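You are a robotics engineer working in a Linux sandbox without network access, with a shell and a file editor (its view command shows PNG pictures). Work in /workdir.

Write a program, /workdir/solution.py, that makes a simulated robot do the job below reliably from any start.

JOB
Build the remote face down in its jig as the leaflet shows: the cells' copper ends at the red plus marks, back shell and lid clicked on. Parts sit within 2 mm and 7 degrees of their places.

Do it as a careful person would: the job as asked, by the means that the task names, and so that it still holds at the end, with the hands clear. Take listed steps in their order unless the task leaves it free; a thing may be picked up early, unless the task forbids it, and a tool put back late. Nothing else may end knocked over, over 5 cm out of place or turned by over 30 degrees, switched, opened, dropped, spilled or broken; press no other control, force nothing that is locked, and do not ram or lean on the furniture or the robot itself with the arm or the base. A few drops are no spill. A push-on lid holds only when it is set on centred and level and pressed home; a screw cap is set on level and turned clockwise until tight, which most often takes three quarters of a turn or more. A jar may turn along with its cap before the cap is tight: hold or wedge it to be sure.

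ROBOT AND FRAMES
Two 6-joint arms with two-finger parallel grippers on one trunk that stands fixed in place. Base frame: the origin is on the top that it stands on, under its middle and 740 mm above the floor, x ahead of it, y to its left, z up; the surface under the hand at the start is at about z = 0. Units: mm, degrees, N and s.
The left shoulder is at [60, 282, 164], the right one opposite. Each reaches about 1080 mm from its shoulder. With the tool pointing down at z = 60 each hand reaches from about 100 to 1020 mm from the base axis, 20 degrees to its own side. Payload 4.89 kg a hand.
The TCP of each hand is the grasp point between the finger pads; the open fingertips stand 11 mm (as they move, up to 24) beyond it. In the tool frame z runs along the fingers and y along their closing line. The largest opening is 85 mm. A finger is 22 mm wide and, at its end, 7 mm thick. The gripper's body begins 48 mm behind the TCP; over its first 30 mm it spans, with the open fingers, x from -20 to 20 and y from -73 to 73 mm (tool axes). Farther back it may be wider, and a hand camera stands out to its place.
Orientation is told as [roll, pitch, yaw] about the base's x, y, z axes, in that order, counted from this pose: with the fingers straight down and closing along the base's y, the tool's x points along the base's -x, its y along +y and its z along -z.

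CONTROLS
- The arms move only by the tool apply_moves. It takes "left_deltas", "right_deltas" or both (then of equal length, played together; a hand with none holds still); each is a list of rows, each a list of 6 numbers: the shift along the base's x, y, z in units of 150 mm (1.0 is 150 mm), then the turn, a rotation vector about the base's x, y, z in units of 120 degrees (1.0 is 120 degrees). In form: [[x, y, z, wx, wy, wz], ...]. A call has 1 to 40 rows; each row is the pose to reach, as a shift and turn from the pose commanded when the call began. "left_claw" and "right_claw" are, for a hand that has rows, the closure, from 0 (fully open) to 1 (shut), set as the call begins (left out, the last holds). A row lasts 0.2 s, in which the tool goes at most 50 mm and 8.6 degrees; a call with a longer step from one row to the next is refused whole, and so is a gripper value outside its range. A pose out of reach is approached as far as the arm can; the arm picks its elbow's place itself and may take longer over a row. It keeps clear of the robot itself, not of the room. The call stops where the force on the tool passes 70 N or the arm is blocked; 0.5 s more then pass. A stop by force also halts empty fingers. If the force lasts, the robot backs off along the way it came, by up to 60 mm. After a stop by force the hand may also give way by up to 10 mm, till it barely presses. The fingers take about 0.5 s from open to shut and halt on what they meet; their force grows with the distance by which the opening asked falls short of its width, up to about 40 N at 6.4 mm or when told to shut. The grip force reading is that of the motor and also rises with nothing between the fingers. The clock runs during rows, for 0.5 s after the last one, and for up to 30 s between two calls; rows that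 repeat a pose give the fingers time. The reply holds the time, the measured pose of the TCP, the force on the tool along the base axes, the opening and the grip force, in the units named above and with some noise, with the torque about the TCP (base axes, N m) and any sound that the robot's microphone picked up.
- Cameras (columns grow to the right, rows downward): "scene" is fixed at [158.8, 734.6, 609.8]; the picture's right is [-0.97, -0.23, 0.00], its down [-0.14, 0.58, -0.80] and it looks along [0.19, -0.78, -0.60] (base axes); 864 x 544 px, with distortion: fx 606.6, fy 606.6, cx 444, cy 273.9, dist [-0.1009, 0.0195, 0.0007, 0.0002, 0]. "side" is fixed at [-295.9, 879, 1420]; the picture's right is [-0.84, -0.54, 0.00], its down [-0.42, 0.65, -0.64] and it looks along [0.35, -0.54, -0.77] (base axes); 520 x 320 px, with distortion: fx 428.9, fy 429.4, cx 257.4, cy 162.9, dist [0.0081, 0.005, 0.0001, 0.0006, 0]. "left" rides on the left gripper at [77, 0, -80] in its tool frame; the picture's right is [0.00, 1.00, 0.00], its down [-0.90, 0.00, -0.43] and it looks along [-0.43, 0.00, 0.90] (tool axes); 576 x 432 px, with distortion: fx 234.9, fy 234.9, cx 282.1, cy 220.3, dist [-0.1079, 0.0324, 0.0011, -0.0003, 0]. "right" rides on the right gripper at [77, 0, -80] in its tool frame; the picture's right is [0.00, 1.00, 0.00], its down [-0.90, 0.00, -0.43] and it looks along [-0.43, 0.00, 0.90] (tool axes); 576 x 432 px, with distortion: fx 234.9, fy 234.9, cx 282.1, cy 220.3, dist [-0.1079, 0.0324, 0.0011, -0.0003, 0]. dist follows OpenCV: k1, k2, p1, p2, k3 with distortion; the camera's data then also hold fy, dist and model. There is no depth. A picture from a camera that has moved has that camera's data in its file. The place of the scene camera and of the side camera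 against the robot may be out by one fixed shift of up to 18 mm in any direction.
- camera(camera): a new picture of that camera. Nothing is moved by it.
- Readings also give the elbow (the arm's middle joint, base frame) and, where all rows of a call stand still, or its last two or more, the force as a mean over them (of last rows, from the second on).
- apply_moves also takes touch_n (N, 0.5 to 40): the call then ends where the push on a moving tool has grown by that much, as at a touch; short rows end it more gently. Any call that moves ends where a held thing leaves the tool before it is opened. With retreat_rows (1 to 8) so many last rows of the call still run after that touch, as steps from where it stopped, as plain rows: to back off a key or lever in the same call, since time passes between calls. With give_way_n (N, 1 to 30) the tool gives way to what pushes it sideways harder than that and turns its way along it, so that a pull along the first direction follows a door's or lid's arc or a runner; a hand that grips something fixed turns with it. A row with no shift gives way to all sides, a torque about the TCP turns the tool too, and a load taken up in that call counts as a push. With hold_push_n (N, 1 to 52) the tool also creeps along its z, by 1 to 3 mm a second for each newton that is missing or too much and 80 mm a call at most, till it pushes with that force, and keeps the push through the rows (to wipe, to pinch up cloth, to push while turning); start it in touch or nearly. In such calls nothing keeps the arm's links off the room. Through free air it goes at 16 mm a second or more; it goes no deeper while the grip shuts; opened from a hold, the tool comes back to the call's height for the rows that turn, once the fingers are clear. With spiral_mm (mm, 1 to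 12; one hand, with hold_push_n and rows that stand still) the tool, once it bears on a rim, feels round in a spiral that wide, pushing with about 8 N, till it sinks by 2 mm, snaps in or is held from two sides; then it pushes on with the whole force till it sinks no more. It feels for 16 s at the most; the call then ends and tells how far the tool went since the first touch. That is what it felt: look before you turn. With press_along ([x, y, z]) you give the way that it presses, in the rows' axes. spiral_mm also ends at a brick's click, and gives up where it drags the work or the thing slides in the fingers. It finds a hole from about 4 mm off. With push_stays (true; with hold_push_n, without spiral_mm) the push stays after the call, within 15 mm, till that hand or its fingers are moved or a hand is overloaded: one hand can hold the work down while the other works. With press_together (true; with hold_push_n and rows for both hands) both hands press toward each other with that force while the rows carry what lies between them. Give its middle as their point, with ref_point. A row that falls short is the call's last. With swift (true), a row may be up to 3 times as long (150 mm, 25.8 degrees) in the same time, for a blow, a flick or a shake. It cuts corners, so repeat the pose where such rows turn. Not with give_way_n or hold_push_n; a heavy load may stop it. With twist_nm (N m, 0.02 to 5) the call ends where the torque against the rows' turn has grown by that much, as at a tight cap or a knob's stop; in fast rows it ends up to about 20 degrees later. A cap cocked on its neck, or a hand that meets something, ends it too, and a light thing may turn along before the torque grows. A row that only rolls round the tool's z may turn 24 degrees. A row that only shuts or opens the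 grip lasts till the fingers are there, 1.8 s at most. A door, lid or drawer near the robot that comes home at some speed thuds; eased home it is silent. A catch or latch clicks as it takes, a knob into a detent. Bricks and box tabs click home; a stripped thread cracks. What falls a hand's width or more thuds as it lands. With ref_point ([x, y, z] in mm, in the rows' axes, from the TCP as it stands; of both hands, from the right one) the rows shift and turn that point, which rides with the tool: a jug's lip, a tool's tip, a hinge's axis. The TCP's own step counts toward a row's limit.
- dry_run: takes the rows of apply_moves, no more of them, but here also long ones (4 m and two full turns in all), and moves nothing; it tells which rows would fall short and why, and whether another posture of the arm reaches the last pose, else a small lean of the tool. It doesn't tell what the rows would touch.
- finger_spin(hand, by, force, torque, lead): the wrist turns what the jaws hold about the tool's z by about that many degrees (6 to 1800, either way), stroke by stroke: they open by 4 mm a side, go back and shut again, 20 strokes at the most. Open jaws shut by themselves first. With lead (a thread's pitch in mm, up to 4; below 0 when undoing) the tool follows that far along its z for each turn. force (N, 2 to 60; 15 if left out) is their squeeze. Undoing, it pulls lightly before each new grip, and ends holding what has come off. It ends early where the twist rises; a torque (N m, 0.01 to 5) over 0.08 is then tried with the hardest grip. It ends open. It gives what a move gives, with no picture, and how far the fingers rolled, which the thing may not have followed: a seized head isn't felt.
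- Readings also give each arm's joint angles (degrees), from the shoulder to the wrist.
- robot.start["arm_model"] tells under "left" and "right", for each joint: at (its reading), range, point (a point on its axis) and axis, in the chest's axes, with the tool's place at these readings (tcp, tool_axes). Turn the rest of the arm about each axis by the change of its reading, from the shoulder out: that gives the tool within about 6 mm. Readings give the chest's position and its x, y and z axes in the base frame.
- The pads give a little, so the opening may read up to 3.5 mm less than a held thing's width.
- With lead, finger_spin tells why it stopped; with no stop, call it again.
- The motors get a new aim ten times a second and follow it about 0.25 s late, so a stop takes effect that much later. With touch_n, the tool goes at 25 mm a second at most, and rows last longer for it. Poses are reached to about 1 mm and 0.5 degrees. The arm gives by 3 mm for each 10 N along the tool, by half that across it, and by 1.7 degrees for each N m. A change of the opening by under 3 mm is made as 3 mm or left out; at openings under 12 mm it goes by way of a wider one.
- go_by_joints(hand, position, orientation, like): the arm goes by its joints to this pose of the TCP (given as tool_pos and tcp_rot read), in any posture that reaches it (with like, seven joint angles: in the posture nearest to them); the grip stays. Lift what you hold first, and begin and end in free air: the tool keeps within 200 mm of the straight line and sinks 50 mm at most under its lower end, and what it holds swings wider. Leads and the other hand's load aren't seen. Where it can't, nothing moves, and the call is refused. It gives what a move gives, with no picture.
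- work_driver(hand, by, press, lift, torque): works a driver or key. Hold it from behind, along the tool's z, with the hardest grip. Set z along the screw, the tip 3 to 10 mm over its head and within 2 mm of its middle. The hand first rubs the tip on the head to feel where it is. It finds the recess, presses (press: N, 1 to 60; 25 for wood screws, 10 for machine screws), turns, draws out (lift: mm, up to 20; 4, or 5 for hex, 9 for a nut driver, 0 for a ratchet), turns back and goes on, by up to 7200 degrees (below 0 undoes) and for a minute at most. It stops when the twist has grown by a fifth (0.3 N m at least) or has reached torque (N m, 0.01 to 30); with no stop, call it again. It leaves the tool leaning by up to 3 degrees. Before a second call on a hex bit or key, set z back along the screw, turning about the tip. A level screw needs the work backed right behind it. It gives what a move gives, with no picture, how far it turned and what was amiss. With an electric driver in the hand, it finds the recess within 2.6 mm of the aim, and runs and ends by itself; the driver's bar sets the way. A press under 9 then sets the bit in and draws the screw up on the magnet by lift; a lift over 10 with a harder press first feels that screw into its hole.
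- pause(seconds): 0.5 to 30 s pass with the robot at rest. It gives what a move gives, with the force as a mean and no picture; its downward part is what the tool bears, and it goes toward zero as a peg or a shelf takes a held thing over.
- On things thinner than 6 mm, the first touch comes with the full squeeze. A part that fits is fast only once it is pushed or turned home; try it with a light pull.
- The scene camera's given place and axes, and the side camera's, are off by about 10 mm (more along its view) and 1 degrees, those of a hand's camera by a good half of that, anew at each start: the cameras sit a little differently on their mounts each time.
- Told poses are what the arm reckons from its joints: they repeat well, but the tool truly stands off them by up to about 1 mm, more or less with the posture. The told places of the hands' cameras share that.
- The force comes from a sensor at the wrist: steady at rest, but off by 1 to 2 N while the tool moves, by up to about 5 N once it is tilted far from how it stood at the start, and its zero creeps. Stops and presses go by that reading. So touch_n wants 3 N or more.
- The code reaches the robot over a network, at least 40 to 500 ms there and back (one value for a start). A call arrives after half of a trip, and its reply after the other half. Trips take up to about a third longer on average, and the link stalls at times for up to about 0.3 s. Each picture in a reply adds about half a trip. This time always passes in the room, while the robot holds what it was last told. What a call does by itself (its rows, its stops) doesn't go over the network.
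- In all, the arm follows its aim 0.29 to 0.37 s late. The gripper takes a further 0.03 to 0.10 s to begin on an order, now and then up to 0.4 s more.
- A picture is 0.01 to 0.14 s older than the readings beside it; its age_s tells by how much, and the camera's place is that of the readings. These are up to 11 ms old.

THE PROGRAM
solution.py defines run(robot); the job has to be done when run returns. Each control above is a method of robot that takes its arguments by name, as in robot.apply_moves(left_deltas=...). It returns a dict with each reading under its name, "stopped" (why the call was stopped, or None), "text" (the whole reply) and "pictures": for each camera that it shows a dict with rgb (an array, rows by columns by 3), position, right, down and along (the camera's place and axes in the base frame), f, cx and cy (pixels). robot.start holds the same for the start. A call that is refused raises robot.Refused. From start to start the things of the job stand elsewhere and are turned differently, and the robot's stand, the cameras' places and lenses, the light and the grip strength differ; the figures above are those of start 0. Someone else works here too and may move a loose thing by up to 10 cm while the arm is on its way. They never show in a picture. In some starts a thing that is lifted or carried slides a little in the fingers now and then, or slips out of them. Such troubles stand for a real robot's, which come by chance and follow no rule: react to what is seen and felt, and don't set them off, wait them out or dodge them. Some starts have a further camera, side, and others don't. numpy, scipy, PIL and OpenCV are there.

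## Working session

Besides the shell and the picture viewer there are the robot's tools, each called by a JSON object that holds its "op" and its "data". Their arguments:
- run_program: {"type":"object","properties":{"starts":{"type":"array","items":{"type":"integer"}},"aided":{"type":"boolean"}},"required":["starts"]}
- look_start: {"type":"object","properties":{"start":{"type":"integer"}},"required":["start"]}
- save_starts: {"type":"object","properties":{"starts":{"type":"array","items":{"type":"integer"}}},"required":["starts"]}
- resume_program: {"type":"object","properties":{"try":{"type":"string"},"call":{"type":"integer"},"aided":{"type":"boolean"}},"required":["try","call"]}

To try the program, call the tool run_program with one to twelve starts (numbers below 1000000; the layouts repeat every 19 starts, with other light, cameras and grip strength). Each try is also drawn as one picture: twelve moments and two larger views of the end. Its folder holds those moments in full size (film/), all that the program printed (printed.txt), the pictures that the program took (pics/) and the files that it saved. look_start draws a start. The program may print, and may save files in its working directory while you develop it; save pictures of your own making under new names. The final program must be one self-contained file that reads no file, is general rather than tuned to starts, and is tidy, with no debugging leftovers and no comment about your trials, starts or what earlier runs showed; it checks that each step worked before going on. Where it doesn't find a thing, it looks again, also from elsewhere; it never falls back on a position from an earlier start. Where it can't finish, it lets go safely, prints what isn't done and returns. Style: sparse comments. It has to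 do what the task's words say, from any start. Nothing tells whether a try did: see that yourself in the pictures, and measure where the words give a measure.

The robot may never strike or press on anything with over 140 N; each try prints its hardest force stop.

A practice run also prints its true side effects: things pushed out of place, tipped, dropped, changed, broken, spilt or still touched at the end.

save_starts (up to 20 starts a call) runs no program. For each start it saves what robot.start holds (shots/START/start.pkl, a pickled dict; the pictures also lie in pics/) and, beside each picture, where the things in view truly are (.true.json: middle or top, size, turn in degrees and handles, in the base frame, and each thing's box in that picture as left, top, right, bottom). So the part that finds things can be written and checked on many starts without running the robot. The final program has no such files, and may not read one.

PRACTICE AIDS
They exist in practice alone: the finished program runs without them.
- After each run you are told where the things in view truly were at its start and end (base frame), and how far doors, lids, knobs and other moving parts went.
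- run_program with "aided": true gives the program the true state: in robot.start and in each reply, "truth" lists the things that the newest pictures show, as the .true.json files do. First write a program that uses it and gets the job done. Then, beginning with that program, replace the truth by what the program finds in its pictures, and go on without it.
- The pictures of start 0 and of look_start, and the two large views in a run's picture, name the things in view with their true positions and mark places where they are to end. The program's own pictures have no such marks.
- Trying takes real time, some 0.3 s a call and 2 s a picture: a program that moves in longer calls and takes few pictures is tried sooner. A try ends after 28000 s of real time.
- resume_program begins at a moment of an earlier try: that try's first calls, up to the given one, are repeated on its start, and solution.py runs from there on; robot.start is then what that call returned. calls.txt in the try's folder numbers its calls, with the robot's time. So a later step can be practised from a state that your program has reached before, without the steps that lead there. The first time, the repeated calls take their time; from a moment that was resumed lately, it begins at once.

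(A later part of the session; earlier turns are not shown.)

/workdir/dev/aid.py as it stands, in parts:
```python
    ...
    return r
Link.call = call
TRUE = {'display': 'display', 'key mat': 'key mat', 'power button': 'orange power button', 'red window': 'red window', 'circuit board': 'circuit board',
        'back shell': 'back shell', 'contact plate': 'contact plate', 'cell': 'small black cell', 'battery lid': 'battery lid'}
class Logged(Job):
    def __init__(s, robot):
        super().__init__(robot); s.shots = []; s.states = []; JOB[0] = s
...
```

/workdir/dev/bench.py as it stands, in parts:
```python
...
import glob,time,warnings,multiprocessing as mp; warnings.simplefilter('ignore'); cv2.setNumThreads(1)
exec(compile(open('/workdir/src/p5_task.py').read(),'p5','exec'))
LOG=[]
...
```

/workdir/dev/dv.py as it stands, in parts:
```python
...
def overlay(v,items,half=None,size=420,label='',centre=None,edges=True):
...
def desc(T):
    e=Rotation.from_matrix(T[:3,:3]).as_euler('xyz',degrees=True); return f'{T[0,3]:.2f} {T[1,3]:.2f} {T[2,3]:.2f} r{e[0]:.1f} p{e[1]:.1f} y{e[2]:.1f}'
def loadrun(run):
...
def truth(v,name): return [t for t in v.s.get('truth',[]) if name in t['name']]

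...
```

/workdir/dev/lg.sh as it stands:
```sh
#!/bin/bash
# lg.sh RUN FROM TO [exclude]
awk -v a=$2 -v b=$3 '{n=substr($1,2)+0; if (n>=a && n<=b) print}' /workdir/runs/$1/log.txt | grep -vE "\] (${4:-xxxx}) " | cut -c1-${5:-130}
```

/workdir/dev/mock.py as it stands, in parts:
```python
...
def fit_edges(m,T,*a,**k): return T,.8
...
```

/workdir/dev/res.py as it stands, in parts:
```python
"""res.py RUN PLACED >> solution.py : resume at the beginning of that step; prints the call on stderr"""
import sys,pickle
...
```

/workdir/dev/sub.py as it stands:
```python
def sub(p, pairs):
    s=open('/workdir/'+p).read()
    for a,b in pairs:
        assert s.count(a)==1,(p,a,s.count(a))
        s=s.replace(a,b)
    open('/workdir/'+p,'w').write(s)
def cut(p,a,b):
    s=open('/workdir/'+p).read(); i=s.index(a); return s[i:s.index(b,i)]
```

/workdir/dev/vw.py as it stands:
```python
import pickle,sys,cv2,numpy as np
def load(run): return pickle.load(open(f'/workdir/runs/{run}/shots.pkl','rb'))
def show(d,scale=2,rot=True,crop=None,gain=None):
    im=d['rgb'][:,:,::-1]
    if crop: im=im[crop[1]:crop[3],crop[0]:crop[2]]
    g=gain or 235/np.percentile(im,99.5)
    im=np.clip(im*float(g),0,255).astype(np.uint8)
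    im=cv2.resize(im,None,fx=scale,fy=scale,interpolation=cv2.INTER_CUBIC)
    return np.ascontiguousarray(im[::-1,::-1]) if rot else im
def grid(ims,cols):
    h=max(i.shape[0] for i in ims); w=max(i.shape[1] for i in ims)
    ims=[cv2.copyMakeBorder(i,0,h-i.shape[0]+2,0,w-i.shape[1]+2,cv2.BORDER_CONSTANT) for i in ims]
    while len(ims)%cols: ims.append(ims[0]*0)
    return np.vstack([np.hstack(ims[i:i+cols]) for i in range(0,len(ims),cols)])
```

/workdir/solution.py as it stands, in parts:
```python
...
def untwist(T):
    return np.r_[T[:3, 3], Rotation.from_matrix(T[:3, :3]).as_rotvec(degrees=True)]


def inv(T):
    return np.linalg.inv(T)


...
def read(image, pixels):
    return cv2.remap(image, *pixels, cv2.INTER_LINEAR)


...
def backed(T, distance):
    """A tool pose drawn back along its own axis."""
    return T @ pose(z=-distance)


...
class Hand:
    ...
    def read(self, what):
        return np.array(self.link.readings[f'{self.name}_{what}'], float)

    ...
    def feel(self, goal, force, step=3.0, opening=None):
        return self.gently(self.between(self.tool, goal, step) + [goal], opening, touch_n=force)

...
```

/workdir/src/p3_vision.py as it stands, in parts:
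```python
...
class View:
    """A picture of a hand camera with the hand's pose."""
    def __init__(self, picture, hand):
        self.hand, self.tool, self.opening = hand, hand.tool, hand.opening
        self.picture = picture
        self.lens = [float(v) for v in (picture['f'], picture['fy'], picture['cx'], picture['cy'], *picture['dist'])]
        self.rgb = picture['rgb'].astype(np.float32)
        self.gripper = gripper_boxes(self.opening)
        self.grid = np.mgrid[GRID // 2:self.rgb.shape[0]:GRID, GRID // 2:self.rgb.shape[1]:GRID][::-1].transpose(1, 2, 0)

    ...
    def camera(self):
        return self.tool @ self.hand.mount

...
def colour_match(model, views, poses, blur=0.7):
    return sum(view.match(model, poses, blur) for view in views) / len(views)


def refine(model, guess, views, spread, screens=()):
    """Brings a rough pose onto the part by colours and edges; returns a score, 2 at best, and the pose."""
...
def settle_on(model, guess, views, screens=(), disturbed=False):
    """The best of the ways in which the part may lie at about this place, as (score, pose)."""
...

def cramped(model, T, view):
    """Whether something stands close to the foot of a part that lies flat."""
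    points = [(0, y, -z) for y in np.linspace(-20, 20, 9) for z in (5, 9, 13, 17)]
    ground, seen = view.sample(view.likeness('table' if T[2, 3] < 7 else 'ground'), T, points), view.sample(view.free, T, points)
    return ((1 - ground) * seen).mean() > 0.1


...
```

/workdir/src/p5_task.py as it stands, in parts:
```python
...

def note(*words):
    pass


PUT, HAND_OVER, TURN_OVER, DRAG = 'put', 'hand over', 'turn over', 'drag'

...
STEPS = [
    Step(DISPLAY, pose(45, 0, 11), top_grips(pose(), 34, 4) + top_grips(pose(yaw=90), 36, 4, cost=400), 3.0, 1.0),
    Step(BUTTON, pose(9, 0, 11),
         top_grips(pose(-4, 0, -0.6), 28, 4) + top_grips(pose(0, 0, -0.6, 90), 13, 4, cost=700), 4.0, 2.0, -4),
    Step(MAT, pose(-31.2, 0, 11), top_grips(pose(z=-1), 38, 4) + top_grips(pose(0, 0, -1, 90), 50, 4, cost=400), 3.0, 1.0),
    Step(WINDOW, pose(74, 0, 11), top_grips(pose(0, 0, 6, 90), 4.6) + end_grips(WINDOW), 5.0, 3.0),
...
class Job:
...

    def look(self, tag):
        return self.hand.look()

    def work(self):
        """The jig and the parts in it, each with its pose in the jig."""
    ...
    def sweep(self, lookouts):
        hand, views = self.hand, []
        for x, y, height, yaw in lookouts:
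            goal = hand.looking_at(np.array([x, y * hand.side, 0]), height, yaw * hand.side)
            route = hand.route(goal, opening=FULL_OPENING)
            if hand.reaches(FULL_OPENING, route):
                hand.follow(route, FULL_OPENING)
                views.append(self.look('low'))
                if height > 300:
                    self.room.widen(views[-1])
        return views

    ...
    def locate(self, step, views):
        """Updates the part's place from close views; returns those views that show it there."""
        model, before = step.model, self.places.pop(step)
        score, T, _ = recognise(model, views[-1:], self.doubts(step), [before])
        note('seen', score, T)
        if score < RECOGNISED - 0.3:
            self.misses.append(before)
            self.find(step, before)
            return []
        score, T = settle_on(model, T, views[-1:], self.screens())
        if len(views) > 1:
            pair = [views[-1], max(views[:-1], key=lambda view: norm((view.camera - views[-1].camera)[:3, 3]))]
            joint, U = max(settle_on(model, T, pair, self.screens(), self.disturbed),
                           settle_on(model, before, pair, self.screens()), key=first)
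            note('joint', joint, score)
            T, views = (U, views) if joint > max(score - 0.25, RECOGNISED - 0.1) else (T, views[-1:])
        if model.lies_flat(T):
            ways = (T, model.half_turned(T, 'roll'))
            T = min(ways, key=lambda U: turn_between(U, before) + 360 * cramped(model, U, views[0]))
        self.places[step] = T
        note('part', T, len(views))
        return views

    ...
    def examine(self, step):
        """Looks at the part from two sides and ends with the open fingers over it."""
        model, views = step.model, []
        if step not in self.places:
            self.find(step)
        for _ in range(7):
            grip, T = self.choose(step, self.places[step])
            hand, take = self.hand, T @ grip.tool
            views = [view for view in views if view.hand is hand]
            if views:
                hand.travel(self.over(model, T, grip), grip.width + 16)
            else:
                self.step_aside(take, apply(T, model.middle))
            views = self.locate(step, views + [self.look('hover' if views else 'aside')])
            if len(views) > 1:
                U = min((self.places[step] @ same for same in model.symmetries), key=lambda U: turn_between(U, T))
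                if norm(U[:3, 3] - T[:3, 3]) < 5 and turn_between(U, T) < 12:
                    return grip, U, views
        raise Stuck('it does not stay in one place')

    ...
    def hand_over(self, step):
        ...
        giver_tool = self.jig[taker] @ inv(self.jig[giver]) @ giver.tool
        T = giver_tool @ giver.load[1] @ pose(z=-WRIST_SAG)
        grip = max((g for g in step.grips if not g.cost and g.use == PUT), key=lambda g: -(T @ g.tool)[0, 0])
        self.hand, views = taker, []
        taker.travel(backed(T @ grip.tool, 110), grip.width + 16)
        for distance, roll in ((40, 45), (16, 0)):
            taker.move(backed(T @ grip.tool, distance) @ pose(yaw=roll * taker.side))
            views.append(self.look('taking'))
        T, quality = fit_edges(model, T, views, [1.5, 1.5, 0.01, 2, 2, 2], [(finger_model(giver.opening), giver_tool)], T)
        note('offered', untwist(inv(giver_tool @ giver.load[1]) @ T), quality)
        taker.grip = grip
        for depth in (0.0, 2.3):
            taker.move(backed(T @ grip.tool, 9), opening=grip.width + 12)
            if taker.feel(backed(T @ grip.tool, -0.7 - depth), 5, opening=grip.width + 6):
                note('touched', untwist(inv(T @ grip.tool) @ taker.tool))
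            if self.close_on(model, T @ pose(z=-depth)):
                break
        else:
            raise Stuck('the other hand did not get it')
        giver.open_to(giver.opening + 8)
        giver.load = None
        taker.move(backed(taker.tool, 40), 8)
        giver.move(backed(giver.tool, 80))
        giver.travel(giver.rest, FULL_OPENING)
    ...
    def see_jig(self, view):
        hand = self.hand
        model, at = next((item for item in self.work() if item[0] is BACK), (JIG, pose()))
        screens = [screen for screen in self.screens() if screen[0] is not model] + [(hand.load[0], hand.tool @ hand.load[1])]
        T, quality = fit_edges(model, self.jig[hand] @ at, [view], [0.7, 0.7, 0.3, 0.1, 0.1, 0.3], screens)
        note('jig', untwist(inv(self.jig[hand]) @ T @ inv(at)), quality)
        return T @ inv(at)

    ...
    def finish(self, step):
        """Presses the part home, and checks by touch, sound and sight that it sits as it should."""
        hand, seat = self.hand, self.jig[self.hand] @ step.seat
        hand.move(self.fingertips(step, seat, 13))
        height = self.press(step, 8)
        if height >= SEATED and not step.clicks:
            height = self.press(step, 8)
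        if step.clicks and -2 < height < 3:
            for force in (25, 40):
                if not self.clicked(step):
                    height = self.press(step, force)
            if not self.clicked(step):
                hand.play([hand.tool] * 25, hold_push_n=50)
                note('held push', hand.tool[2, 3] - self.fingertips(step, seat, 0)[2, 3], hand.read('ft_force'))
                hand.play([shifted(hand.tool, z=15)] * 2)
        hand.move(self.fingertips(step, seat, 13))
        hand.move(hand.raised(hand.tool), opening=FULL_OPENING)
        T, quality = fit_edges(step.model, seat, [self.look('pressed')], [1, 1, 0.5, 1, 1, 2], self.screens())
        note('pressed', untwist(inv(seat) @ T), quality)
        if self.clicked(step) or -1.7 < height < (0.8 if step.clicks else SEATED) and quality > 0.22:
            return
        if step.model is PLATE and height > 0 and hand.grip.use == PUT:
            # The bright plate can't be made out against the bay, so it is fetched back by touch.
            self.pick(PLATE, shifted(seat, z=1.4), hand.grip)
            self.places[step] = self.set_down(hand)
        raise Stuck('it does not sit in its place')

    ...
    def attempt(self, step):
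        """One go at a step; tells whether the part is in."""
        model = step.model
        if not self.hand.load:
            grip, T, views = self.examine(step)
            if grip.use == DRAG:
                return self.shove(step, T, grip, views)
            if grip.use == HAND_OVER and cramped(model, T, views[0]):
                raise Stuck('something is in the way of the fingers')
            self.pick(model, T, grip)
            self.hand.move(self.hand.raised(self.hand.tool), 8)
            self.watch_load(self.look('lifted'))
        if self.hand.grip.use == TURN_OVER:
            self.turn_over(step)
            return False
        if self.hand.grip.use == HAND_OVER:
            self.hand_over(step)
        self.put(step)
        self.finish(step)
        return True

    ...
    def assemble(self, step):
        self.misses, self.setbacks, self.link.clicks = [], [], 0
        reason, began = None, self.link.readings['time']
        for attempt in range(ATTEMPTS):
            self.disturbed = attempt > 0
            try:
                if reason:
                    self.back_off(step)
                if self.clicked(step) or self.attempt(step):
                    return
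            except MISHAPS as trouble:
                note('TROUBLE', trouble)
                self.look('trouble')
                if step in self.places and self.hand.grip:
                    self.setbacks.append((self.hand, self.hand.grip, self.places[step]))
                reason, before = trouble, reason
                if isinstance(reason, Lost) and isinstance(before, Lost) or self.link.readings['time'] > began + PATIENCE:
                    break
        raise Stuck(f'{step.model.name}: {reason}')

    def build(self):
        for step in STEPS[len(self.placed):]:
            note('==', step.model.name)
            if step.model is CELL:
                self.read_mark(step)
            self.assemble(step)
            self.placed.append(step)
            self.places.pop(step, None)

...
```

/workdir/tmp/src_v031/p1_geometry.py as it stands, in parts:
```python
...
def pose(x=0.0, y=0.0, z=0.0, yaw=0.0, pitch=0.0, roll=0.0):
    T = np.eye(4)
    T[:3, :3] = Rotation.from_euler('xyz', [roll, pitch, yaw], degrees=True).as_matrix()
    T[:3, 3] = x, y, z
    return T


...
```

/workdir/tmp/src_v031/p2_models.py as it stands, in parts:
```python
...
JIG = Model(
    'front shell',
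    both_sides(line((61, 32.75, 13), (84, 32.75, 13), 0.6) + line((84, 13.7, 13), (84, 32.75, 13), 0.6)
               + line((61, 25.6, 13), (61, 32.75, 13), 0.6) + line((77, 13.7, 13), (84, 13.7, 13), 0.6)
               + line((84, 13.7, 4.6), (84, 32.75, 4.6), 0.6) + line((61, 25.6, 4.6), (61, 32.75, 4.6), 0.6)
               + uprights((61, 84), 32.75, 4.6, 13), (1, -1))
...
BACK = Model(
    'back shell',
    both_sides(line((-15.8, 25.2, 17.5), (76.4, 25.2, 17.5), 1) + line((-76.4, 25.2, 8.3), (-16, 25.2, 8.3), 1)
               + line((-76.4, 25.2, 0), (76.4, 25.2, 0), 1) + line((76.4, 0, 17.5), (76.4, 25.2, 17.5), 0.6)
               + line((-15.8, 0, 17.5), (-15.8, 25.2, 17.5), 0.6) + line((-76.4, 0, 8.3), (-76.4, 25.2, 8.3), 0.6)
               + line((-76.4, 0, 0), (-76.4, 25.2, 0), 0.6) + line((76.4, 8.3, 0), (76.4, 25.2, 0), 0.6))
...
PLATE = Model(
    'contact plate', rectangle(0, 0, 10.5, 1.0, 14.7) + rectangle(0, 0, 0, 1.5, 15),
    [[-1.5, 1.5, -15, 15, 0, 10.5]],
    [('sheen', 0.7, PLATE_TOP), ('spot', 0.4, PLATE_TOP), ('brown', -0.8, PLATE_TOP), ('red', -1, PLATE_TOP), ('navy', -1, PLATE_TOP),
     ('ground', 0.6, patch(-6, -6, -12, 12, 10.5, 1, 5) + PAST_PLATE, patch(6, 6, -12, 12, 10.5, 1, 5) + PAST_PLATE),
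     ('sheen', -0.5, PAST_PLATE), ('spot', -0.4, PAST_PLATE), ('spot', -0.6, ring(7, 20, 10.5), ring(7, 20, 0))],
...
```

```bash
cd /workdir/dev; ./lg.sh 031_start113 206 226 "KEY|TEXT|jig" 150 | uniq; cat > t45.py <<'E'
from dv import *
import warnings; warnings.simplefilter('ignore')
ims=[]
for run in ('026_start94','031_start113'):
    V,D=loadrun(run); W=[v for v in V if v.step==6 and v.tag in ('aside','hover')][:2]
    t=truth(W[1],'contact')[0]; scr=[(JIG,D['jig'][W[0].hand.name]),(BACK,D['jig'][W[0].hand.name]@pose(0,0,16))]
    for r in (8,-8):
        T0=pose(*t['centre'],t['yaw'],0,r)@pose(*-PLATE.middle)
        for sp in ([1,1,.5,.5,.5,1],[3,3,3,4,4,4]):
            s,T=refine(PLATE,T0,W[::-1],sp,scr); print(run,r,round(s,2),desc(T),colour_match(PLATE,W,T[None]).round(2))
    s,U=settle_on(PLATE,W[1].s['places'][6],W[::-1],scr); print('settle',round(s,2),desc(U),colour_match(PLATE,W,U[None]).round(2),[v.camera[:3,3].round() for v in W])
    for v in W: ims+= [overlay(v,[(PLATE,U)],50,380,'est'),overlay(v,[(PLATE,U)],50,380,'',edges=False)]
cv2.imwrite('../tmp/a.png',grid(ims[:12],4))
E
python t45.py
```

```text
[206]   true pressed [228.0, 5.0, 23.0] -90.00 0
[206] pressed [-0.75 -0.1   0.09 -0.18  0.92  0.13] 0.52
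[206] == contact plate (wall 1122s, robot 329s)
[207] chose right 3 0.00 put
[210]   true aside [254.0, -110.0, 12.0] 38.00 8
[210] seen 1.22 <255.6 -109.3 4.4 r3.7 p0.7 y43.5>
[210] part <254.0 -110.0 8.0 r0.0 p0.1 y41.7> 1
[211] chose right 3 0.00 put
[213]   true hover [254.0, -110.0, 12.0] 38.00 8
[213] seen 1.47 <254.7 -109.1 8.5 r-0.7 p-2.2 y38.5>
[213] joint 1.37 1.52
[213] part <255.2 -110.1 6.5 r-7.2 p-0.6 y38.4> 2
[216] grip [-0.25  0.5  -0.17 -0.01  0.4  -0.06] 3.20 38.7 [-0.3 -0.1  0.8]
[218] held [-0.57  0.59  0.    0.71  0.58  0.22] 0.57 3.20
[220] held [ 0.12  0.14  0.    0.35 -0.44 -0.34] 0.43 3.20
[222] down 0.86 [-0.01  0.08  1.24  0.14  0.03 -0.01] [ 2.7 -1.3  2.6]
026_start94 8 1.23 254.24 -110.09 6.58 r7.9 p0.3 y41.3 [0.74]
026_start94 8 1.4 257.33 -110.05 1.77 r-0.6 p-7.4 y40.2 [0.78]
026_start94 -8 1.37 255.65 -111.76 6.40 r-7.9 p0.2 y37.9 [0.75]
026_start94 -8 1.38 258.90 -111.59 1.62 r-8.6 p-8.4 y38.7 [0.77]
settle 1.32 258.46 -111.17 1.64 r-6.1 p-8.0 y39.0 [0.77] [array([ 178., -133.,  154.]), array([200., -79., 154.])]
031_start113 8 1.22 254.32 -109.21 6.29 r7.9 p-0.0 y40.2 [0.73]
031_start113 8 1.42 255.22 -109.95 6.40 r-6.7 p-1.2 y38.6 [0.76]
031_start113 -8 1.4 255.14 -110.27 6.68 r-8.0 p-0.0 y38.1 [0.76]
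031_start113 -8 1.42 255.27 -110.02 6.42 r-7.3 p-1.2 y38.5 [0.76]
settle 1.33 255.31 -110.09 6.43 r-7.7 p-1.2 y38.4 [0.76] [array([ 183., -127.,  148.]), array([204., -51., 136.])]
```

View /workdir/tmp/a.png

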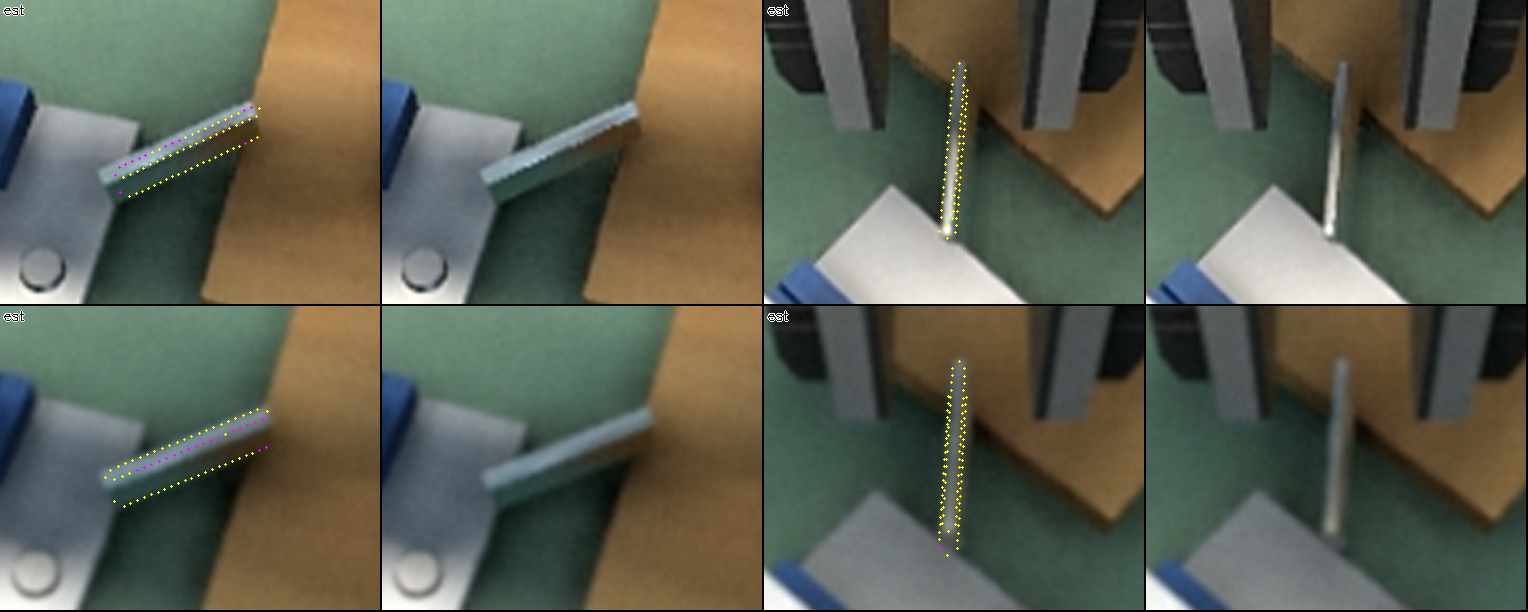

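```bash
cd /workdir/dev; python - <<'E'
from sub import *
sub('src/p5_task.py',[
('''            if taker.feel(backed(T @ grip.tool, -0.7 - depth), 5, opening=grip.width + 6):
                note('touched', untwist(inv(T @ grip.tool) @ taker.tool))
''','''            taker.feel(backed(T @ grip.tool, -0.7 - depth), 5, opening=grip.width + 6)
'''),
("T, quality = fit_edges(model, T, views, [1.5,","T, _ = fit_edges(model, T, views, [1.5,"),
("@ T), quality)\n        taker.grip","@ T), _)\n        taker.grip"),
("T, quality = fit_edges(model, self.jig[hand] @ at,","T, _ = fit_edges(model, self.jig[hand] @ at,"),
("@ T @ inv(at)), quality)","@ T @ inv(at)), _)"),
("T, quality = fit_edges(step.model, seat, [self.look('pressed')]","_, quality = fit_edges(step.model, seat, [self.look('pressed')]"),
("untwist(inv(seat) @ T), quality)","untwist(inv(seat) @ _), quality)"),
("for step in STEPS[len(self.placed):]:\n            note('=='","for step in STEPS[len(self.placed):]:\n            note('=='"),
])
E
cat > final.py <<'E'
"""writes the final solution.py from src"""
import glob,re
s=''.join(open(f).read() for f in sorted(glob.glob('/workdir/src/p[1-5]_*.py')))
def once(a,b):
    global s
    assert s.count(a)==1,a
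    s=s.replace(a,b)
once("def note(*words):\n    pass\n\n\n","")
once("    def look(self, tag):\n        return self.hand.look()\n\n","")
once("                self.look('trouble')\n","")
once("self.look('hover' if views else 'aside')","hand.look()")
once("for step in STEPS[len(self.placed):]:\n            note","for step in STEPS:\n            note")
s=re.sub(r"(?m)^ *note\(.*\n","",s)
s=re.sub(r"self\.look\('\w+'\)","self.hand.look()",s)
assert 'note' not in re.sub(r'""".*?"""','',s,flags=re.S) and 'self.look(' not in s
open('/workdir/solution.py','w').write(s)
compile(s,'solution.py','exec'); print(len(s.splitlines()),'lines, longest',max(map(len,s.splitlines())))
E
python final.py; python -m pyflakes ../solution.py 2>&1 | head; cat mock.py | head -30
```

```text
1787 lines, longest 144
python3.13: No module named pyflakes
"""kinematic mock: exercises the task logic with injected failures (no real vision)"""
import pickle,sys,json,traceback,time
for f in ('p1_geometry','p2_models','p3_vision','p4_motion','p5_task'): exec(compile(open(f'/workdir/src/{f}.py').read(),f,'exec'))
seed=int(sys.argv[1]); P=float(sys.argv[2]); rng=np.random.default_rng(seed)
class R:
    class Refused(Exception): pass
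    def __init__(s):
        s.start=pickle.load(open('/workdir/shots/0/start.pkl','rb')); s.r={k:v for k,v in s.start.items() if k!='pictures'}; s.n=0
    def dry_run(s,**a): return dict(s.r,text='every row is in reach',stopped=None)
    def camera(s,camera): return dict(s.r,pictures=s.start['pictures'],stopped=None)
    def apply_moves(s,**a):
        s.n+=1; out={}
        for h in (job.left,job.right):
            rows=a.get(h.name+'_deltas')
            if rows is None: continue
            assert 1<=len(rows)<=40
            rows=np.array(rows); T0=h.tool; prev=np.zeros(6)
            for r in rows:
                assert norm(r[:3]-prev[:3])*150<=50.01, 'shift'
                assert turn_between(twist(np.r_[0,0,0,r[3:]*120]),twist(np.r_[0,0,0,prev[3:]*120]))<=8.6,'turn'
                prev=r
            T=twist(np.r_[0,0,0,prev[3:]*120])@T0; T[:3,3]=T0[:3,3]+prev[:3]*150
            stopped=None
            if 'touch_n' in a and h.opening<1:
                T[2,3]+=2+.4*a['touch_n']+(3 if rng.random()<P else 0); stopped='as much as was asked'
                if a['touch_n']>20 and rng.random()>3*P: out['heard']='snap'
            elif 'touch_n' in a and h.load and rng.random()<3*P: T[2,3]+=6; stopped='as much as was asked'
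            if 'hold_push_n' in a and rng.random()<.5 and h.load: T[2,3]-=6
            e=Rotation.from_matrix((T@DOWN)[:3,:3]).as_euler('xyz',degrees=True)
            s.r[h.name+'_tool_pos']=T[:3,3].tolist(); s.r[h.name+'_tcp_rot']=e.tolist()
```

```bash
cd /workdir; cat > dev/unused.py <<'E'
import ast,collections
src=open('/workdir/solution.py').read(); tree=ast.parse(src)
loads=collections.Counter(n.id for n in ast.walk(tree) if isinstance(n,ast.Name) and isinstance(n.ctx,ast.Load))
attrs=collections.Counter(n.attr for n in ast.walk(tree) if isinstance(n,ast.Attribute) and isinstance(n.ctx,ast.Load))
for n in ast.walk(tree):
    if isinstance(n,(ast.FunctionDef,ast.ClassDef)) and not loads[n.name] and not attrs[n.name] and not n.name.startswith('__'): print('unused def',n.name)
    if isinstance(n,ast.Attribute) and isinstance(n.ctx,ast.Store) and not attrs[n.attr]: print('unused attr',n.attr)
    if isinstance(n,ast.FunctionDef):
        L={m.id for m in ast.walk(n) if isinstance(m,ast.Name) and isinstance(m.ctx,ast.Load)}
        for v in {m.id for m in ast.walk(n) if isinstance(m,ast.Name) and isinstance(m.ctx,ast.Store)}|{a.arg for a in n.args.args}:
            if v not in L and v not in('_','self'): print('unused local',n.name,v)
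for n in tree.body:
    if isinstance(n,ast.Assign):
        for m in ast.walk(n):
            if isinstance(m,ast.Name) and isinstance(m.ctx,ast.Store) and not loads[m.id]: print('unused global',m.id)
E
python dev/unused.py; timeout 500 python dev/mock.py 3 0.1 015_start9 | tail -2
```

```text
unused local cramped model
unused attr picture
== display | TROUBLE setting an array element with a sequence. The requested array has an inhomogeneous shape after 1 dimensions. The detected shape was (2,) + inhomogeneous part. | Traceback (most recent call last):
  File "/workdir/dev/mock.py", line 59, in <module>
    t=time.time(); job.run(); print('calls',job.link.robot.n,round(time.time()-t),'s')
                   ~~~~~~~^^
  File "p5_task", line 670, in run
  File "p5_task", line 654, in build
  File "p5_task", line 636, in assemble
  File "p5_task", line 592, in back_off
  File "p4_motion", line 197, in raised
  File "p4_motion", line 193, in lift
  File "p4_motion", line 187, in underside
  File "p1_geometry", line 43, in apply
    def note(*w):
    
TypeError: tuple indices must be integers or slices, not tuple
```

```bash
cd /workdir/dev; grep -n "track\|cramped" mock.py x*.py t29.py bench.py | cut -c1-160; python - <<'E'
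from sub import *
sub('src/p3_vision.py',[("        self.picture = picture\n",""),("def cramped(model, T, view):","def cramped(T, view):")])
sub('src/p5_task.py',[("cramped(model, U, views[0])","cramped(U, views[0])"),("cramped(model, T, views[0])","cramped(T, views[0])")])
sub('dev/aid.py',[("Link.call = call\n","Link.call = call\n_view = View.__init__\ndef view_init(s, picture, hand): _view(s, picture, hand); s.picture = picture\nView.__init__ = view_init\n")])
E
```

```text
mock.py:49:def track(m,h,v): return h,.8
mock.py:50:def cramped(*a): return rng.random()<.3
```

```bash
cd /workdir; sed -i 's/^def track(m,h,v): return h,.8/def track(m,h,v): return h/' dev/mock.py; for s in 3 4; do timeout 250 python dev/mock.py $s 0.1 015_start9 | tail -2 | cut -c1-400; done; python dev/final.py; python dev/unused.py; cp -r src tmp/src_v032; cp solution.py tmp/final_v032.py
```

```text
== display | TROUBLE force | == power button | == key mat | == red window | == circuit board | == back shell | == contact plate | == cell | == cell | == battery lid | TROUBLE force | calls 215 20 s
== display | == power button | == key mat | == red window | TROUBLE something is in the way of the fingers | == circuit board | == back shell | == contact plate | == cell | == cell | TROUBLE force | == battery lid | TROUBLE force | calls 223 22 s
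1786 lines, longest 144
```

{"op": "run_program", "data": {"starts": [1900,1901,1902,1903,1904,1905,1906,1907]}}

```text
start 1900: the program ran to its end; ended at 658 s after 319 calls; force stops 0; side effects: none; picture: runs/032_start1900/film.png
truly, at the start (base frame, mm): display middle [301.0, 211.0, 19.0], turned -56.0 degrees; key mat middle [258.0, 274.0, 20.0], turned -56.0 degrees; orange power button middle [221.0, 328.0, 21.0], turned -56.0 degrees; red window middle [440.0, 88.0, 6.0], turned -94.0 degrees; circuit board middle [345.0, 280.0, 22.0], turned -56.0 degrees; contact plate middle [140.0, -91.0, 5.0], turned 159.0 degrees; small black cell middle [216.0, -332.0, 19.0], turned -83.0 degrees; small black cell middle [226.0, -416.0, 19.0], turned -83.0 degrees; back shell middle [288.0, -298.0, 19.0], turned -83.0 degrees; battery lid middle [409.0, -425.0, 6.0], turned -156.0 degrees; leaflet middle [613.0, -26.0, 133.0], turned -86.0 degrees; left parts board middle [306.0, 265.0, 9.0], turned -56.0 degrees; front shell middle [278.0, -45.0, 14.0], turned -90.0 degrees
truly, at the end (base frame, mm): display middle [278.0, -90.0, 13.0], turned -90.0 degrees; key mat middle [279.0, -14.0, 11.0], turned -91.0 degrees; orange power button middle [278.0, -54.0, 12.0], turned -90.0 degrees; circuit board middle [278.0, -44.0, 21.0], turned -90.0 degrees; contact plate middle [278.0, 24.0, 26.0], turned 90.0 degrees; small black cell middle [288.0, 0.0, 26.0], turned -90.0 degrees; small black cell middle [269.0, -1.0, 26.0], turned 90.0 degrees; back shell middle [278.0, -45.0, 23.0], turned -90.0 degrees; battery lid middle [279.0, 2.0, 28.0], turned -90.0 degrees

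start 1901: the program ran to its end; ended at 500 s after 319 calls; force stops 0; side effects: none; picture: runs/032_start1901/film.png
truly, at the start (base frame, mm): display middle [189.0, 225.0, 19.0], turned -101.0 degrees; key mat middle [204.0, 301.0, 20.0], turned -101.0 degrees; orange power button middle [216.0, 365.0, 21.0], turned -101.0 degrees; red window middle [282.0, 341.0, 14.0], turned -5.0 degrees; circuit board middle [269.0, 243.0, 22.0], turned -101.0 degrees; contact plate middle [486.0, -363.0, 5.0], turned 11.0 degrees; small black cell middle [241.0, -270.0, 19.0], turned -100.0 degrees; small black cell middle [227.0, -354.0, 19.0], turned -100.0 degrees; back shell middle [320.0, -258.0, 19.0], turned -100.0 degrees; battery lid middle [461.0, -446.0, 6.0], turned -99.0 degrees; leaflet middle [575.0, -35.0, 133.0], turned -83.0 degrees; front shell middle [278.0, -45.0, 14.0], turned -90.0 degrees; right parts board middle [273.0, -296.0, 14.0], turned -100.0 degrees; left parts board middle [231.0, 260.0, 9.0], turned -101.0 degrees
truly, at the end (base frame, mm): key mat middle [278.0, -14.0, 11.0], turned -90.0 degrees; orange power button middle [278.0, -55.0, 12.0], turned -90.0 degrees; circuit board middle [278.0, -44.0, 21.0], turned -90.0 degrees; contact plate middle [278.0, 23.0, 26.0], turned 90.0 degrees; small black cell middle [269.0, -1.0, 26.0], turned 90.0 degrees; small black cell middle [287.0, -2.0, 26.0], turned -90.0 degrees; back shell middle [278.0, -45.0, 23.0], turned -90.0 degrees; battery lid middle [278.0, 1.0, 28.0], turned -90.0 degrees

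start 1902: the program ran to its end; ended at 588 s after 313 calls; force stops 0; side effects: none; picture: runs/032_start1902/film.png
truly, at the start (base frame, mm): display middle [341.0, 215.0, 19.0], turned -86.0 degrees; key mat middle [336.0, 292.0, 20.0], turned -86.0 degrees; orange power button middle [332.0, 357.0, 21.0], turned -86.0 degrees; circuit board middle [414.0, 253.0, 22.0], turned -86.0 degrees; contact plate middle [414.0, -24.0, 5.0], turned -58.0 degrees; small black cell middle [307.0, -331.0, 19.0], turned -106.0 degrees; small black cell middle [283.0, -412.0, 19.0], turned -106.0 degrees; back shell middle [410.0, -362.0, 19.0], turned 162.0 degrees; battery lid middle [327.0, -515.0, 9.0], turned -122.0 degrees; leaflet middle [582.0, 11.0, 133.0], turned -93.0 degrees; left parts board middle [373.0, 260.0, 9.0], turned -86.0 degrees; right parts board middle [336.0, -360.0, 14.0], turned -106.0 degrees
truly, at the end (base frame, mm): display middle [278.0, -89.0, 13.0], turned -90.0 degrees; key mat middle [279.0, -13.0, 11.0], turned -90.0 degrees; orange power button middle [279.0, -53.0, 12.0], turned -90.0 degrees; circuit board middle [279.0, -44.0, 21.0], turned -90.0 degrees; contact plate middle [278.0, 24.0, 26.0], turned -90.0 degrees; small black cell middle [269.0, 0.0, 26.0], turned 90.0 degrees; small black cell middle [288.0, 0.0, 26.0], turned -89.0 degrees; back shell middle [278.0, -44.0, 23.0], turned -90.0 degrees; battery lid middle [278.0, 2.0, 28.0], turned -90.0 degrees

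start 1903: the program ran to its end; ended at 649 s after 455 calls; force stops 1, the hardest at 70 N; side effects: none; picture: runs/032_start1903/film.png
truly, at the start (base frame, mm): display middle [188.0, 248.0, 19.0], turned -89.0 degrees; key mat middle [187.0, 325.0, 20.0], turned -89.0 degrees; orange power button middle [186.0, 390.0, 21.0], turned -89.0 degrees; red window middle [419.0, 367.0, 6.0], turned -7.0 degrees; circuit board middle [262.0, 281.0, 22.0], turned -89.0 degrees; contact plate middle [390.0, -11.0, 5.0], turned -104.0 degrees; small black cell middle [302.0, -195.0, 19.0], turned -90.0 degrees; small black cell middle [302.0, -280.0, 19.0], turned -90.0 degrees; back shell middle [438.0, -251.0, 15.0], turned -78.0 degrees; battery lid middle [446.0, -405.0, 6.0], turned -69.0 degrees; leaflet middle [580.0, 100.0, 133.0], turned -104.0 degrees; right parts board middle [338.0, -215.0, 14.0], turned -90.0 degrees; left parts board middle [222.0, 290.0, 9.0], turned -89.0 degrees; front shell middle [278.0, 55.0, 14.0], turned -90.0 degrees
truly, at the end (base frame, mm): display middle [278.0, 9.0, 13.0], turned -90.0 degrees; key mat middle [278.0, 86.0, 11.0], turned -90.0 degrees; orange power button middle [279.0, 45.0, 12.0], turned -90.0 degrees; red window middle [278.0, -19.0, 17.0], turned -90.0 degrees; circuit board middle [278.0, 56.0, 21.0], turned -90.0 degrees; contact plate middle [278.0, 123.0, 26.0], turned -90.0 degrees; small black cell middle [302.0, -195.0, 19.0], turned -90.0 degrees; small black cell middle [302.0, -280.0, 19.0], turned -90.0 degrees; back shell middle [278.0, 55.0, 23.0], turned -90.0 degrees; battery lid middle [446.0, -405.0, 6.0], turned -69.0 degrees
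Not done (contact plate: it is nowhere to be seen): contact plate, cell, cell, battery lid

start 1904: the program ran to its end; ended at 538 s after 309 calls; force stops 0; side effects: none; picture: runs/032_start1904/film.png
truly, at the start (base frame, mm): display middle [179.0, 176.0, 19.0], turned -93.0 degrees; key mat middle [183.0, 253.0, 20.0], turned -93.0 degrees; orange power button middle [186.0, 318.0, 21.0], turned -93.0 degrees; red window middle [392.0, 256.0, 6.0], turned 151.0 degrees; circuit board middle [256.0, 204.0, 22.0], turned -93.0 degrees; contact plate middle [215.0, -194.0, 5.0], turned -123.0 degrees; small black cell middle [302.0, -295.0, 19.0], turned -90.0 degrees; small black cell middle [302.0, -380.0, 19.0], turned -90.0 degrees; back shell middle [454.0, -161.0, 11.0], turned 90.0 degrees; battery lid middle [451.0, -433.0, 6.0], turned 77.0 degrees; leaflet middle [603.0, 1.0, 133.0], turned -87.0 degrees; left parts board middle [216.0, 216.0, 9.0], turned -93.0 degrees; right parts board middle [338.0, -315.0, 14.0], turned -90.0 degrees; front shell middle [278.0, -45.0, 14.0], turned -90.0 degrees
truly, at the end (base frame, mm): display middle [278.0, -90.0, 13.0], turned -90.0 degrees; key mat middle [278.0, -14.0, 11.0], turned -90.0 degrees; orange power button middle [279.0, -54.0, 12.0], turned -90.0 degrees; circuit board middle [279.0, -44.0, 21.0], turned -90.0 degrees; contact plate middle [279.0, 23.0, 26.0], turned -91.0 degrees; small black cell middle [288.0, -1.0, 26.0], turned -90.0 degrees; small black cell middle [269.0, -2.0, 26.0], turned 90.0 degrees; back shell middle [278.0, -45.0, 23.0], turned -90.0 degrees; battery lid middle [278.0, 1.0, 28.0], turned -90.0 degrees

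start 1905: the program ran to its end; ended at 746 s after 379 calls; force stops 0; side effects: none; picture: runs/032_start1905/film.png
truly, at the start (base frame, mm): display middle [203.0, 314.0, 19.0], turned -120.0 degrees; key mat middle [242.0, 380.0, 20.0], turned -120.0 degrees; orange power button middle [274.0, 436.0, 21.0], turned -120.0 degrees; red window middle [167.0, -11.0, 6.0], turned -87.0 degrees; circuit board middle [284.0, 304.0, 22.0], turned -120.0 degrees; contact plate middle [370.0, -203.0, 5.0], turned -34.0 degrees; small black cell middle [176.0, -178.0, 19.0], turned -102.0 degrees; small black cell middle [159.0, -262.0, 19.0], turned -102.0 degrees; back shell middle [256.0, -169.0, 19.0], turned -102.0 degrees; battery lid middle [502.0, -161.0, 6.0], turned 97.0 degrees; leaflet middle [536.0, 188.0, 133.0], turned -83.0 degrees; front shell middle [278.0, 55.0, 14.0], turned -90.0 degrees; right parts board middle [207.0, -205.0, 14.0], turned -102.0 degrees
truly, at the end (base frame, mm): display middle [278.0, 10.0, 13.0], turned -89.0 degrees; circuit board middle [278.0, 55.0, 21.0], turned -90.0 degrees; small black cell middle [269.0, 99.0, 26.0], turned 90.0 degrees; small black cell middle [288.0, 99.0, 26.0], turned -89.0 degrees; back shell middle [278.0, 55.0, 23.0], turned -90.0 degrees; battery lid middle [278.0, 102.0, 28.0], turned -90.0 degrees

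start 1906: the program ran to its end; ended at 663 s after 348 calls; force stops 0; side effects: none; picture: runs/032_start1906/film.png
truly, at the start (base frame, mm): display middle [146.0, 182.0, 19.0], turned -103.0 degrees; key mat middle [164.0, 257.0, 20.0], turned -103.0 degrees; orange power button middle [179.0, 320.0, 21.0], turned -103.0 degrees; red window middle [424.0, 105.0, 6.0], turned -60.0 degrees; circuit board middle [227.0, 196.0, 22.0], turned -103.0 degrees; contact plate middle [354.0, 89.0, 5.0], turned 169.0 degrees; small black cell middle [233.0, -272.0, 19.0], turned -98.0 degrees; small black cell middle [221.0, -356.0, 19.0], turned -98.0 degrees; back shell middle [451.0, -367.0, 11.0], turned 162.0 degrees; battery lid middle [403.0, -476.0, 6.0], turned 58.0 degrees; leaflet middle [560.0, 4.0, 133.0], turned -86.0 degrees; left parts board middle [190.0, 215.0, 9.0], turned -103.0 degrees
truly, at the end (base frame, mm): display middle [228.0, -90.0, 13.0], turned -90.0 degrees; key mat middle [229.0, -13.0, 11.0], turned -90.0 degrees; orange power button middle [228.0, -53.0, 12.0], turned 90.0 degrees; circuit board middle [229.0, -44.0, 21.0], turned -90.0 degrees; contact plate middle [229.0, 24.0, 26.0], turned 90.0 degrees; small black cell middle [238.0, 0.0, 26.0], turned -90.0 degrees; small black cell middle [218.0, 0.0, 26.0], turned 90.0 degrees; back shell middle [228.0, -45.0, 23.0], turned -90.0 degrees; battery lid middle [228.0, 2.0, 28.0], turned -90.0 degrees

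start 1907: the program ran to its end; ended at 583 s after 338 calls; force stops 0; side effects: none; picture: runs/032_start1907/film.png
truly, at the start (base frame, mm): display middle [263.0, 194.0, 19.0], turned -59.0 degrees; key mat middle [223.0, 260.0, 20.0], turned -59.0 degrees; orange power button middle [190.0, 316.0, 21.0], turned -59.0 degrees; red window middle [425.0, -105.0, 6.0], turned 105.0 degrees; circuit board middle [310.0, 260.0, 22.0], turned -59.0 degrees; contact plate middle [345.0, 40.0, 5.0], turned -156.0 degrees; small black cell middle [225.0, -342.0, 19.0], turned -95.0 degrees; small black cell middle [218.0, -427.0, 19.0], turned -95.0 degrees; back shell middle [302.0, -324.0, 19.0], turned -95.0 degrees; battery lid middle [502.0, -453.0, 6.0], turned 81.0 degrees; leaflet middle [614.0, -81.0, 133.0], turned -88.0 degrees; left parts board middle [271.0, 248.0, 9.0], turned -59.0 degrees
truly, at the end (base frame, mm): display middle [278.0, -90.0, 13.0], turned -90.0 degrees; key mat middle [278.0, -14.0, 11.0], turned -90.0 degrees; orange power button middle [278.0, -54.0, 12.0], turned -90.0 degrees; red window middle [278.0, -119.0, 17.0], turned -90.0 degrees; circuit board middle [278.0, -45.0, 21.0], turned -90.0 degrees; contact plate middle [278.0, 23.0, 26.0], turned -90.0 degrees; small black cell middle [288.0, -1.0, 26.0], turned -90.0 degrees; small black cell middle [269.0, -1.0, 26.0], turned 90.0 degrees; back shell middle [278.0, -45.0, 23.0], turned -90.0 degrees; battery lid middle [278.0, 1.0, 28.0], turned -90.0 degrees
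```

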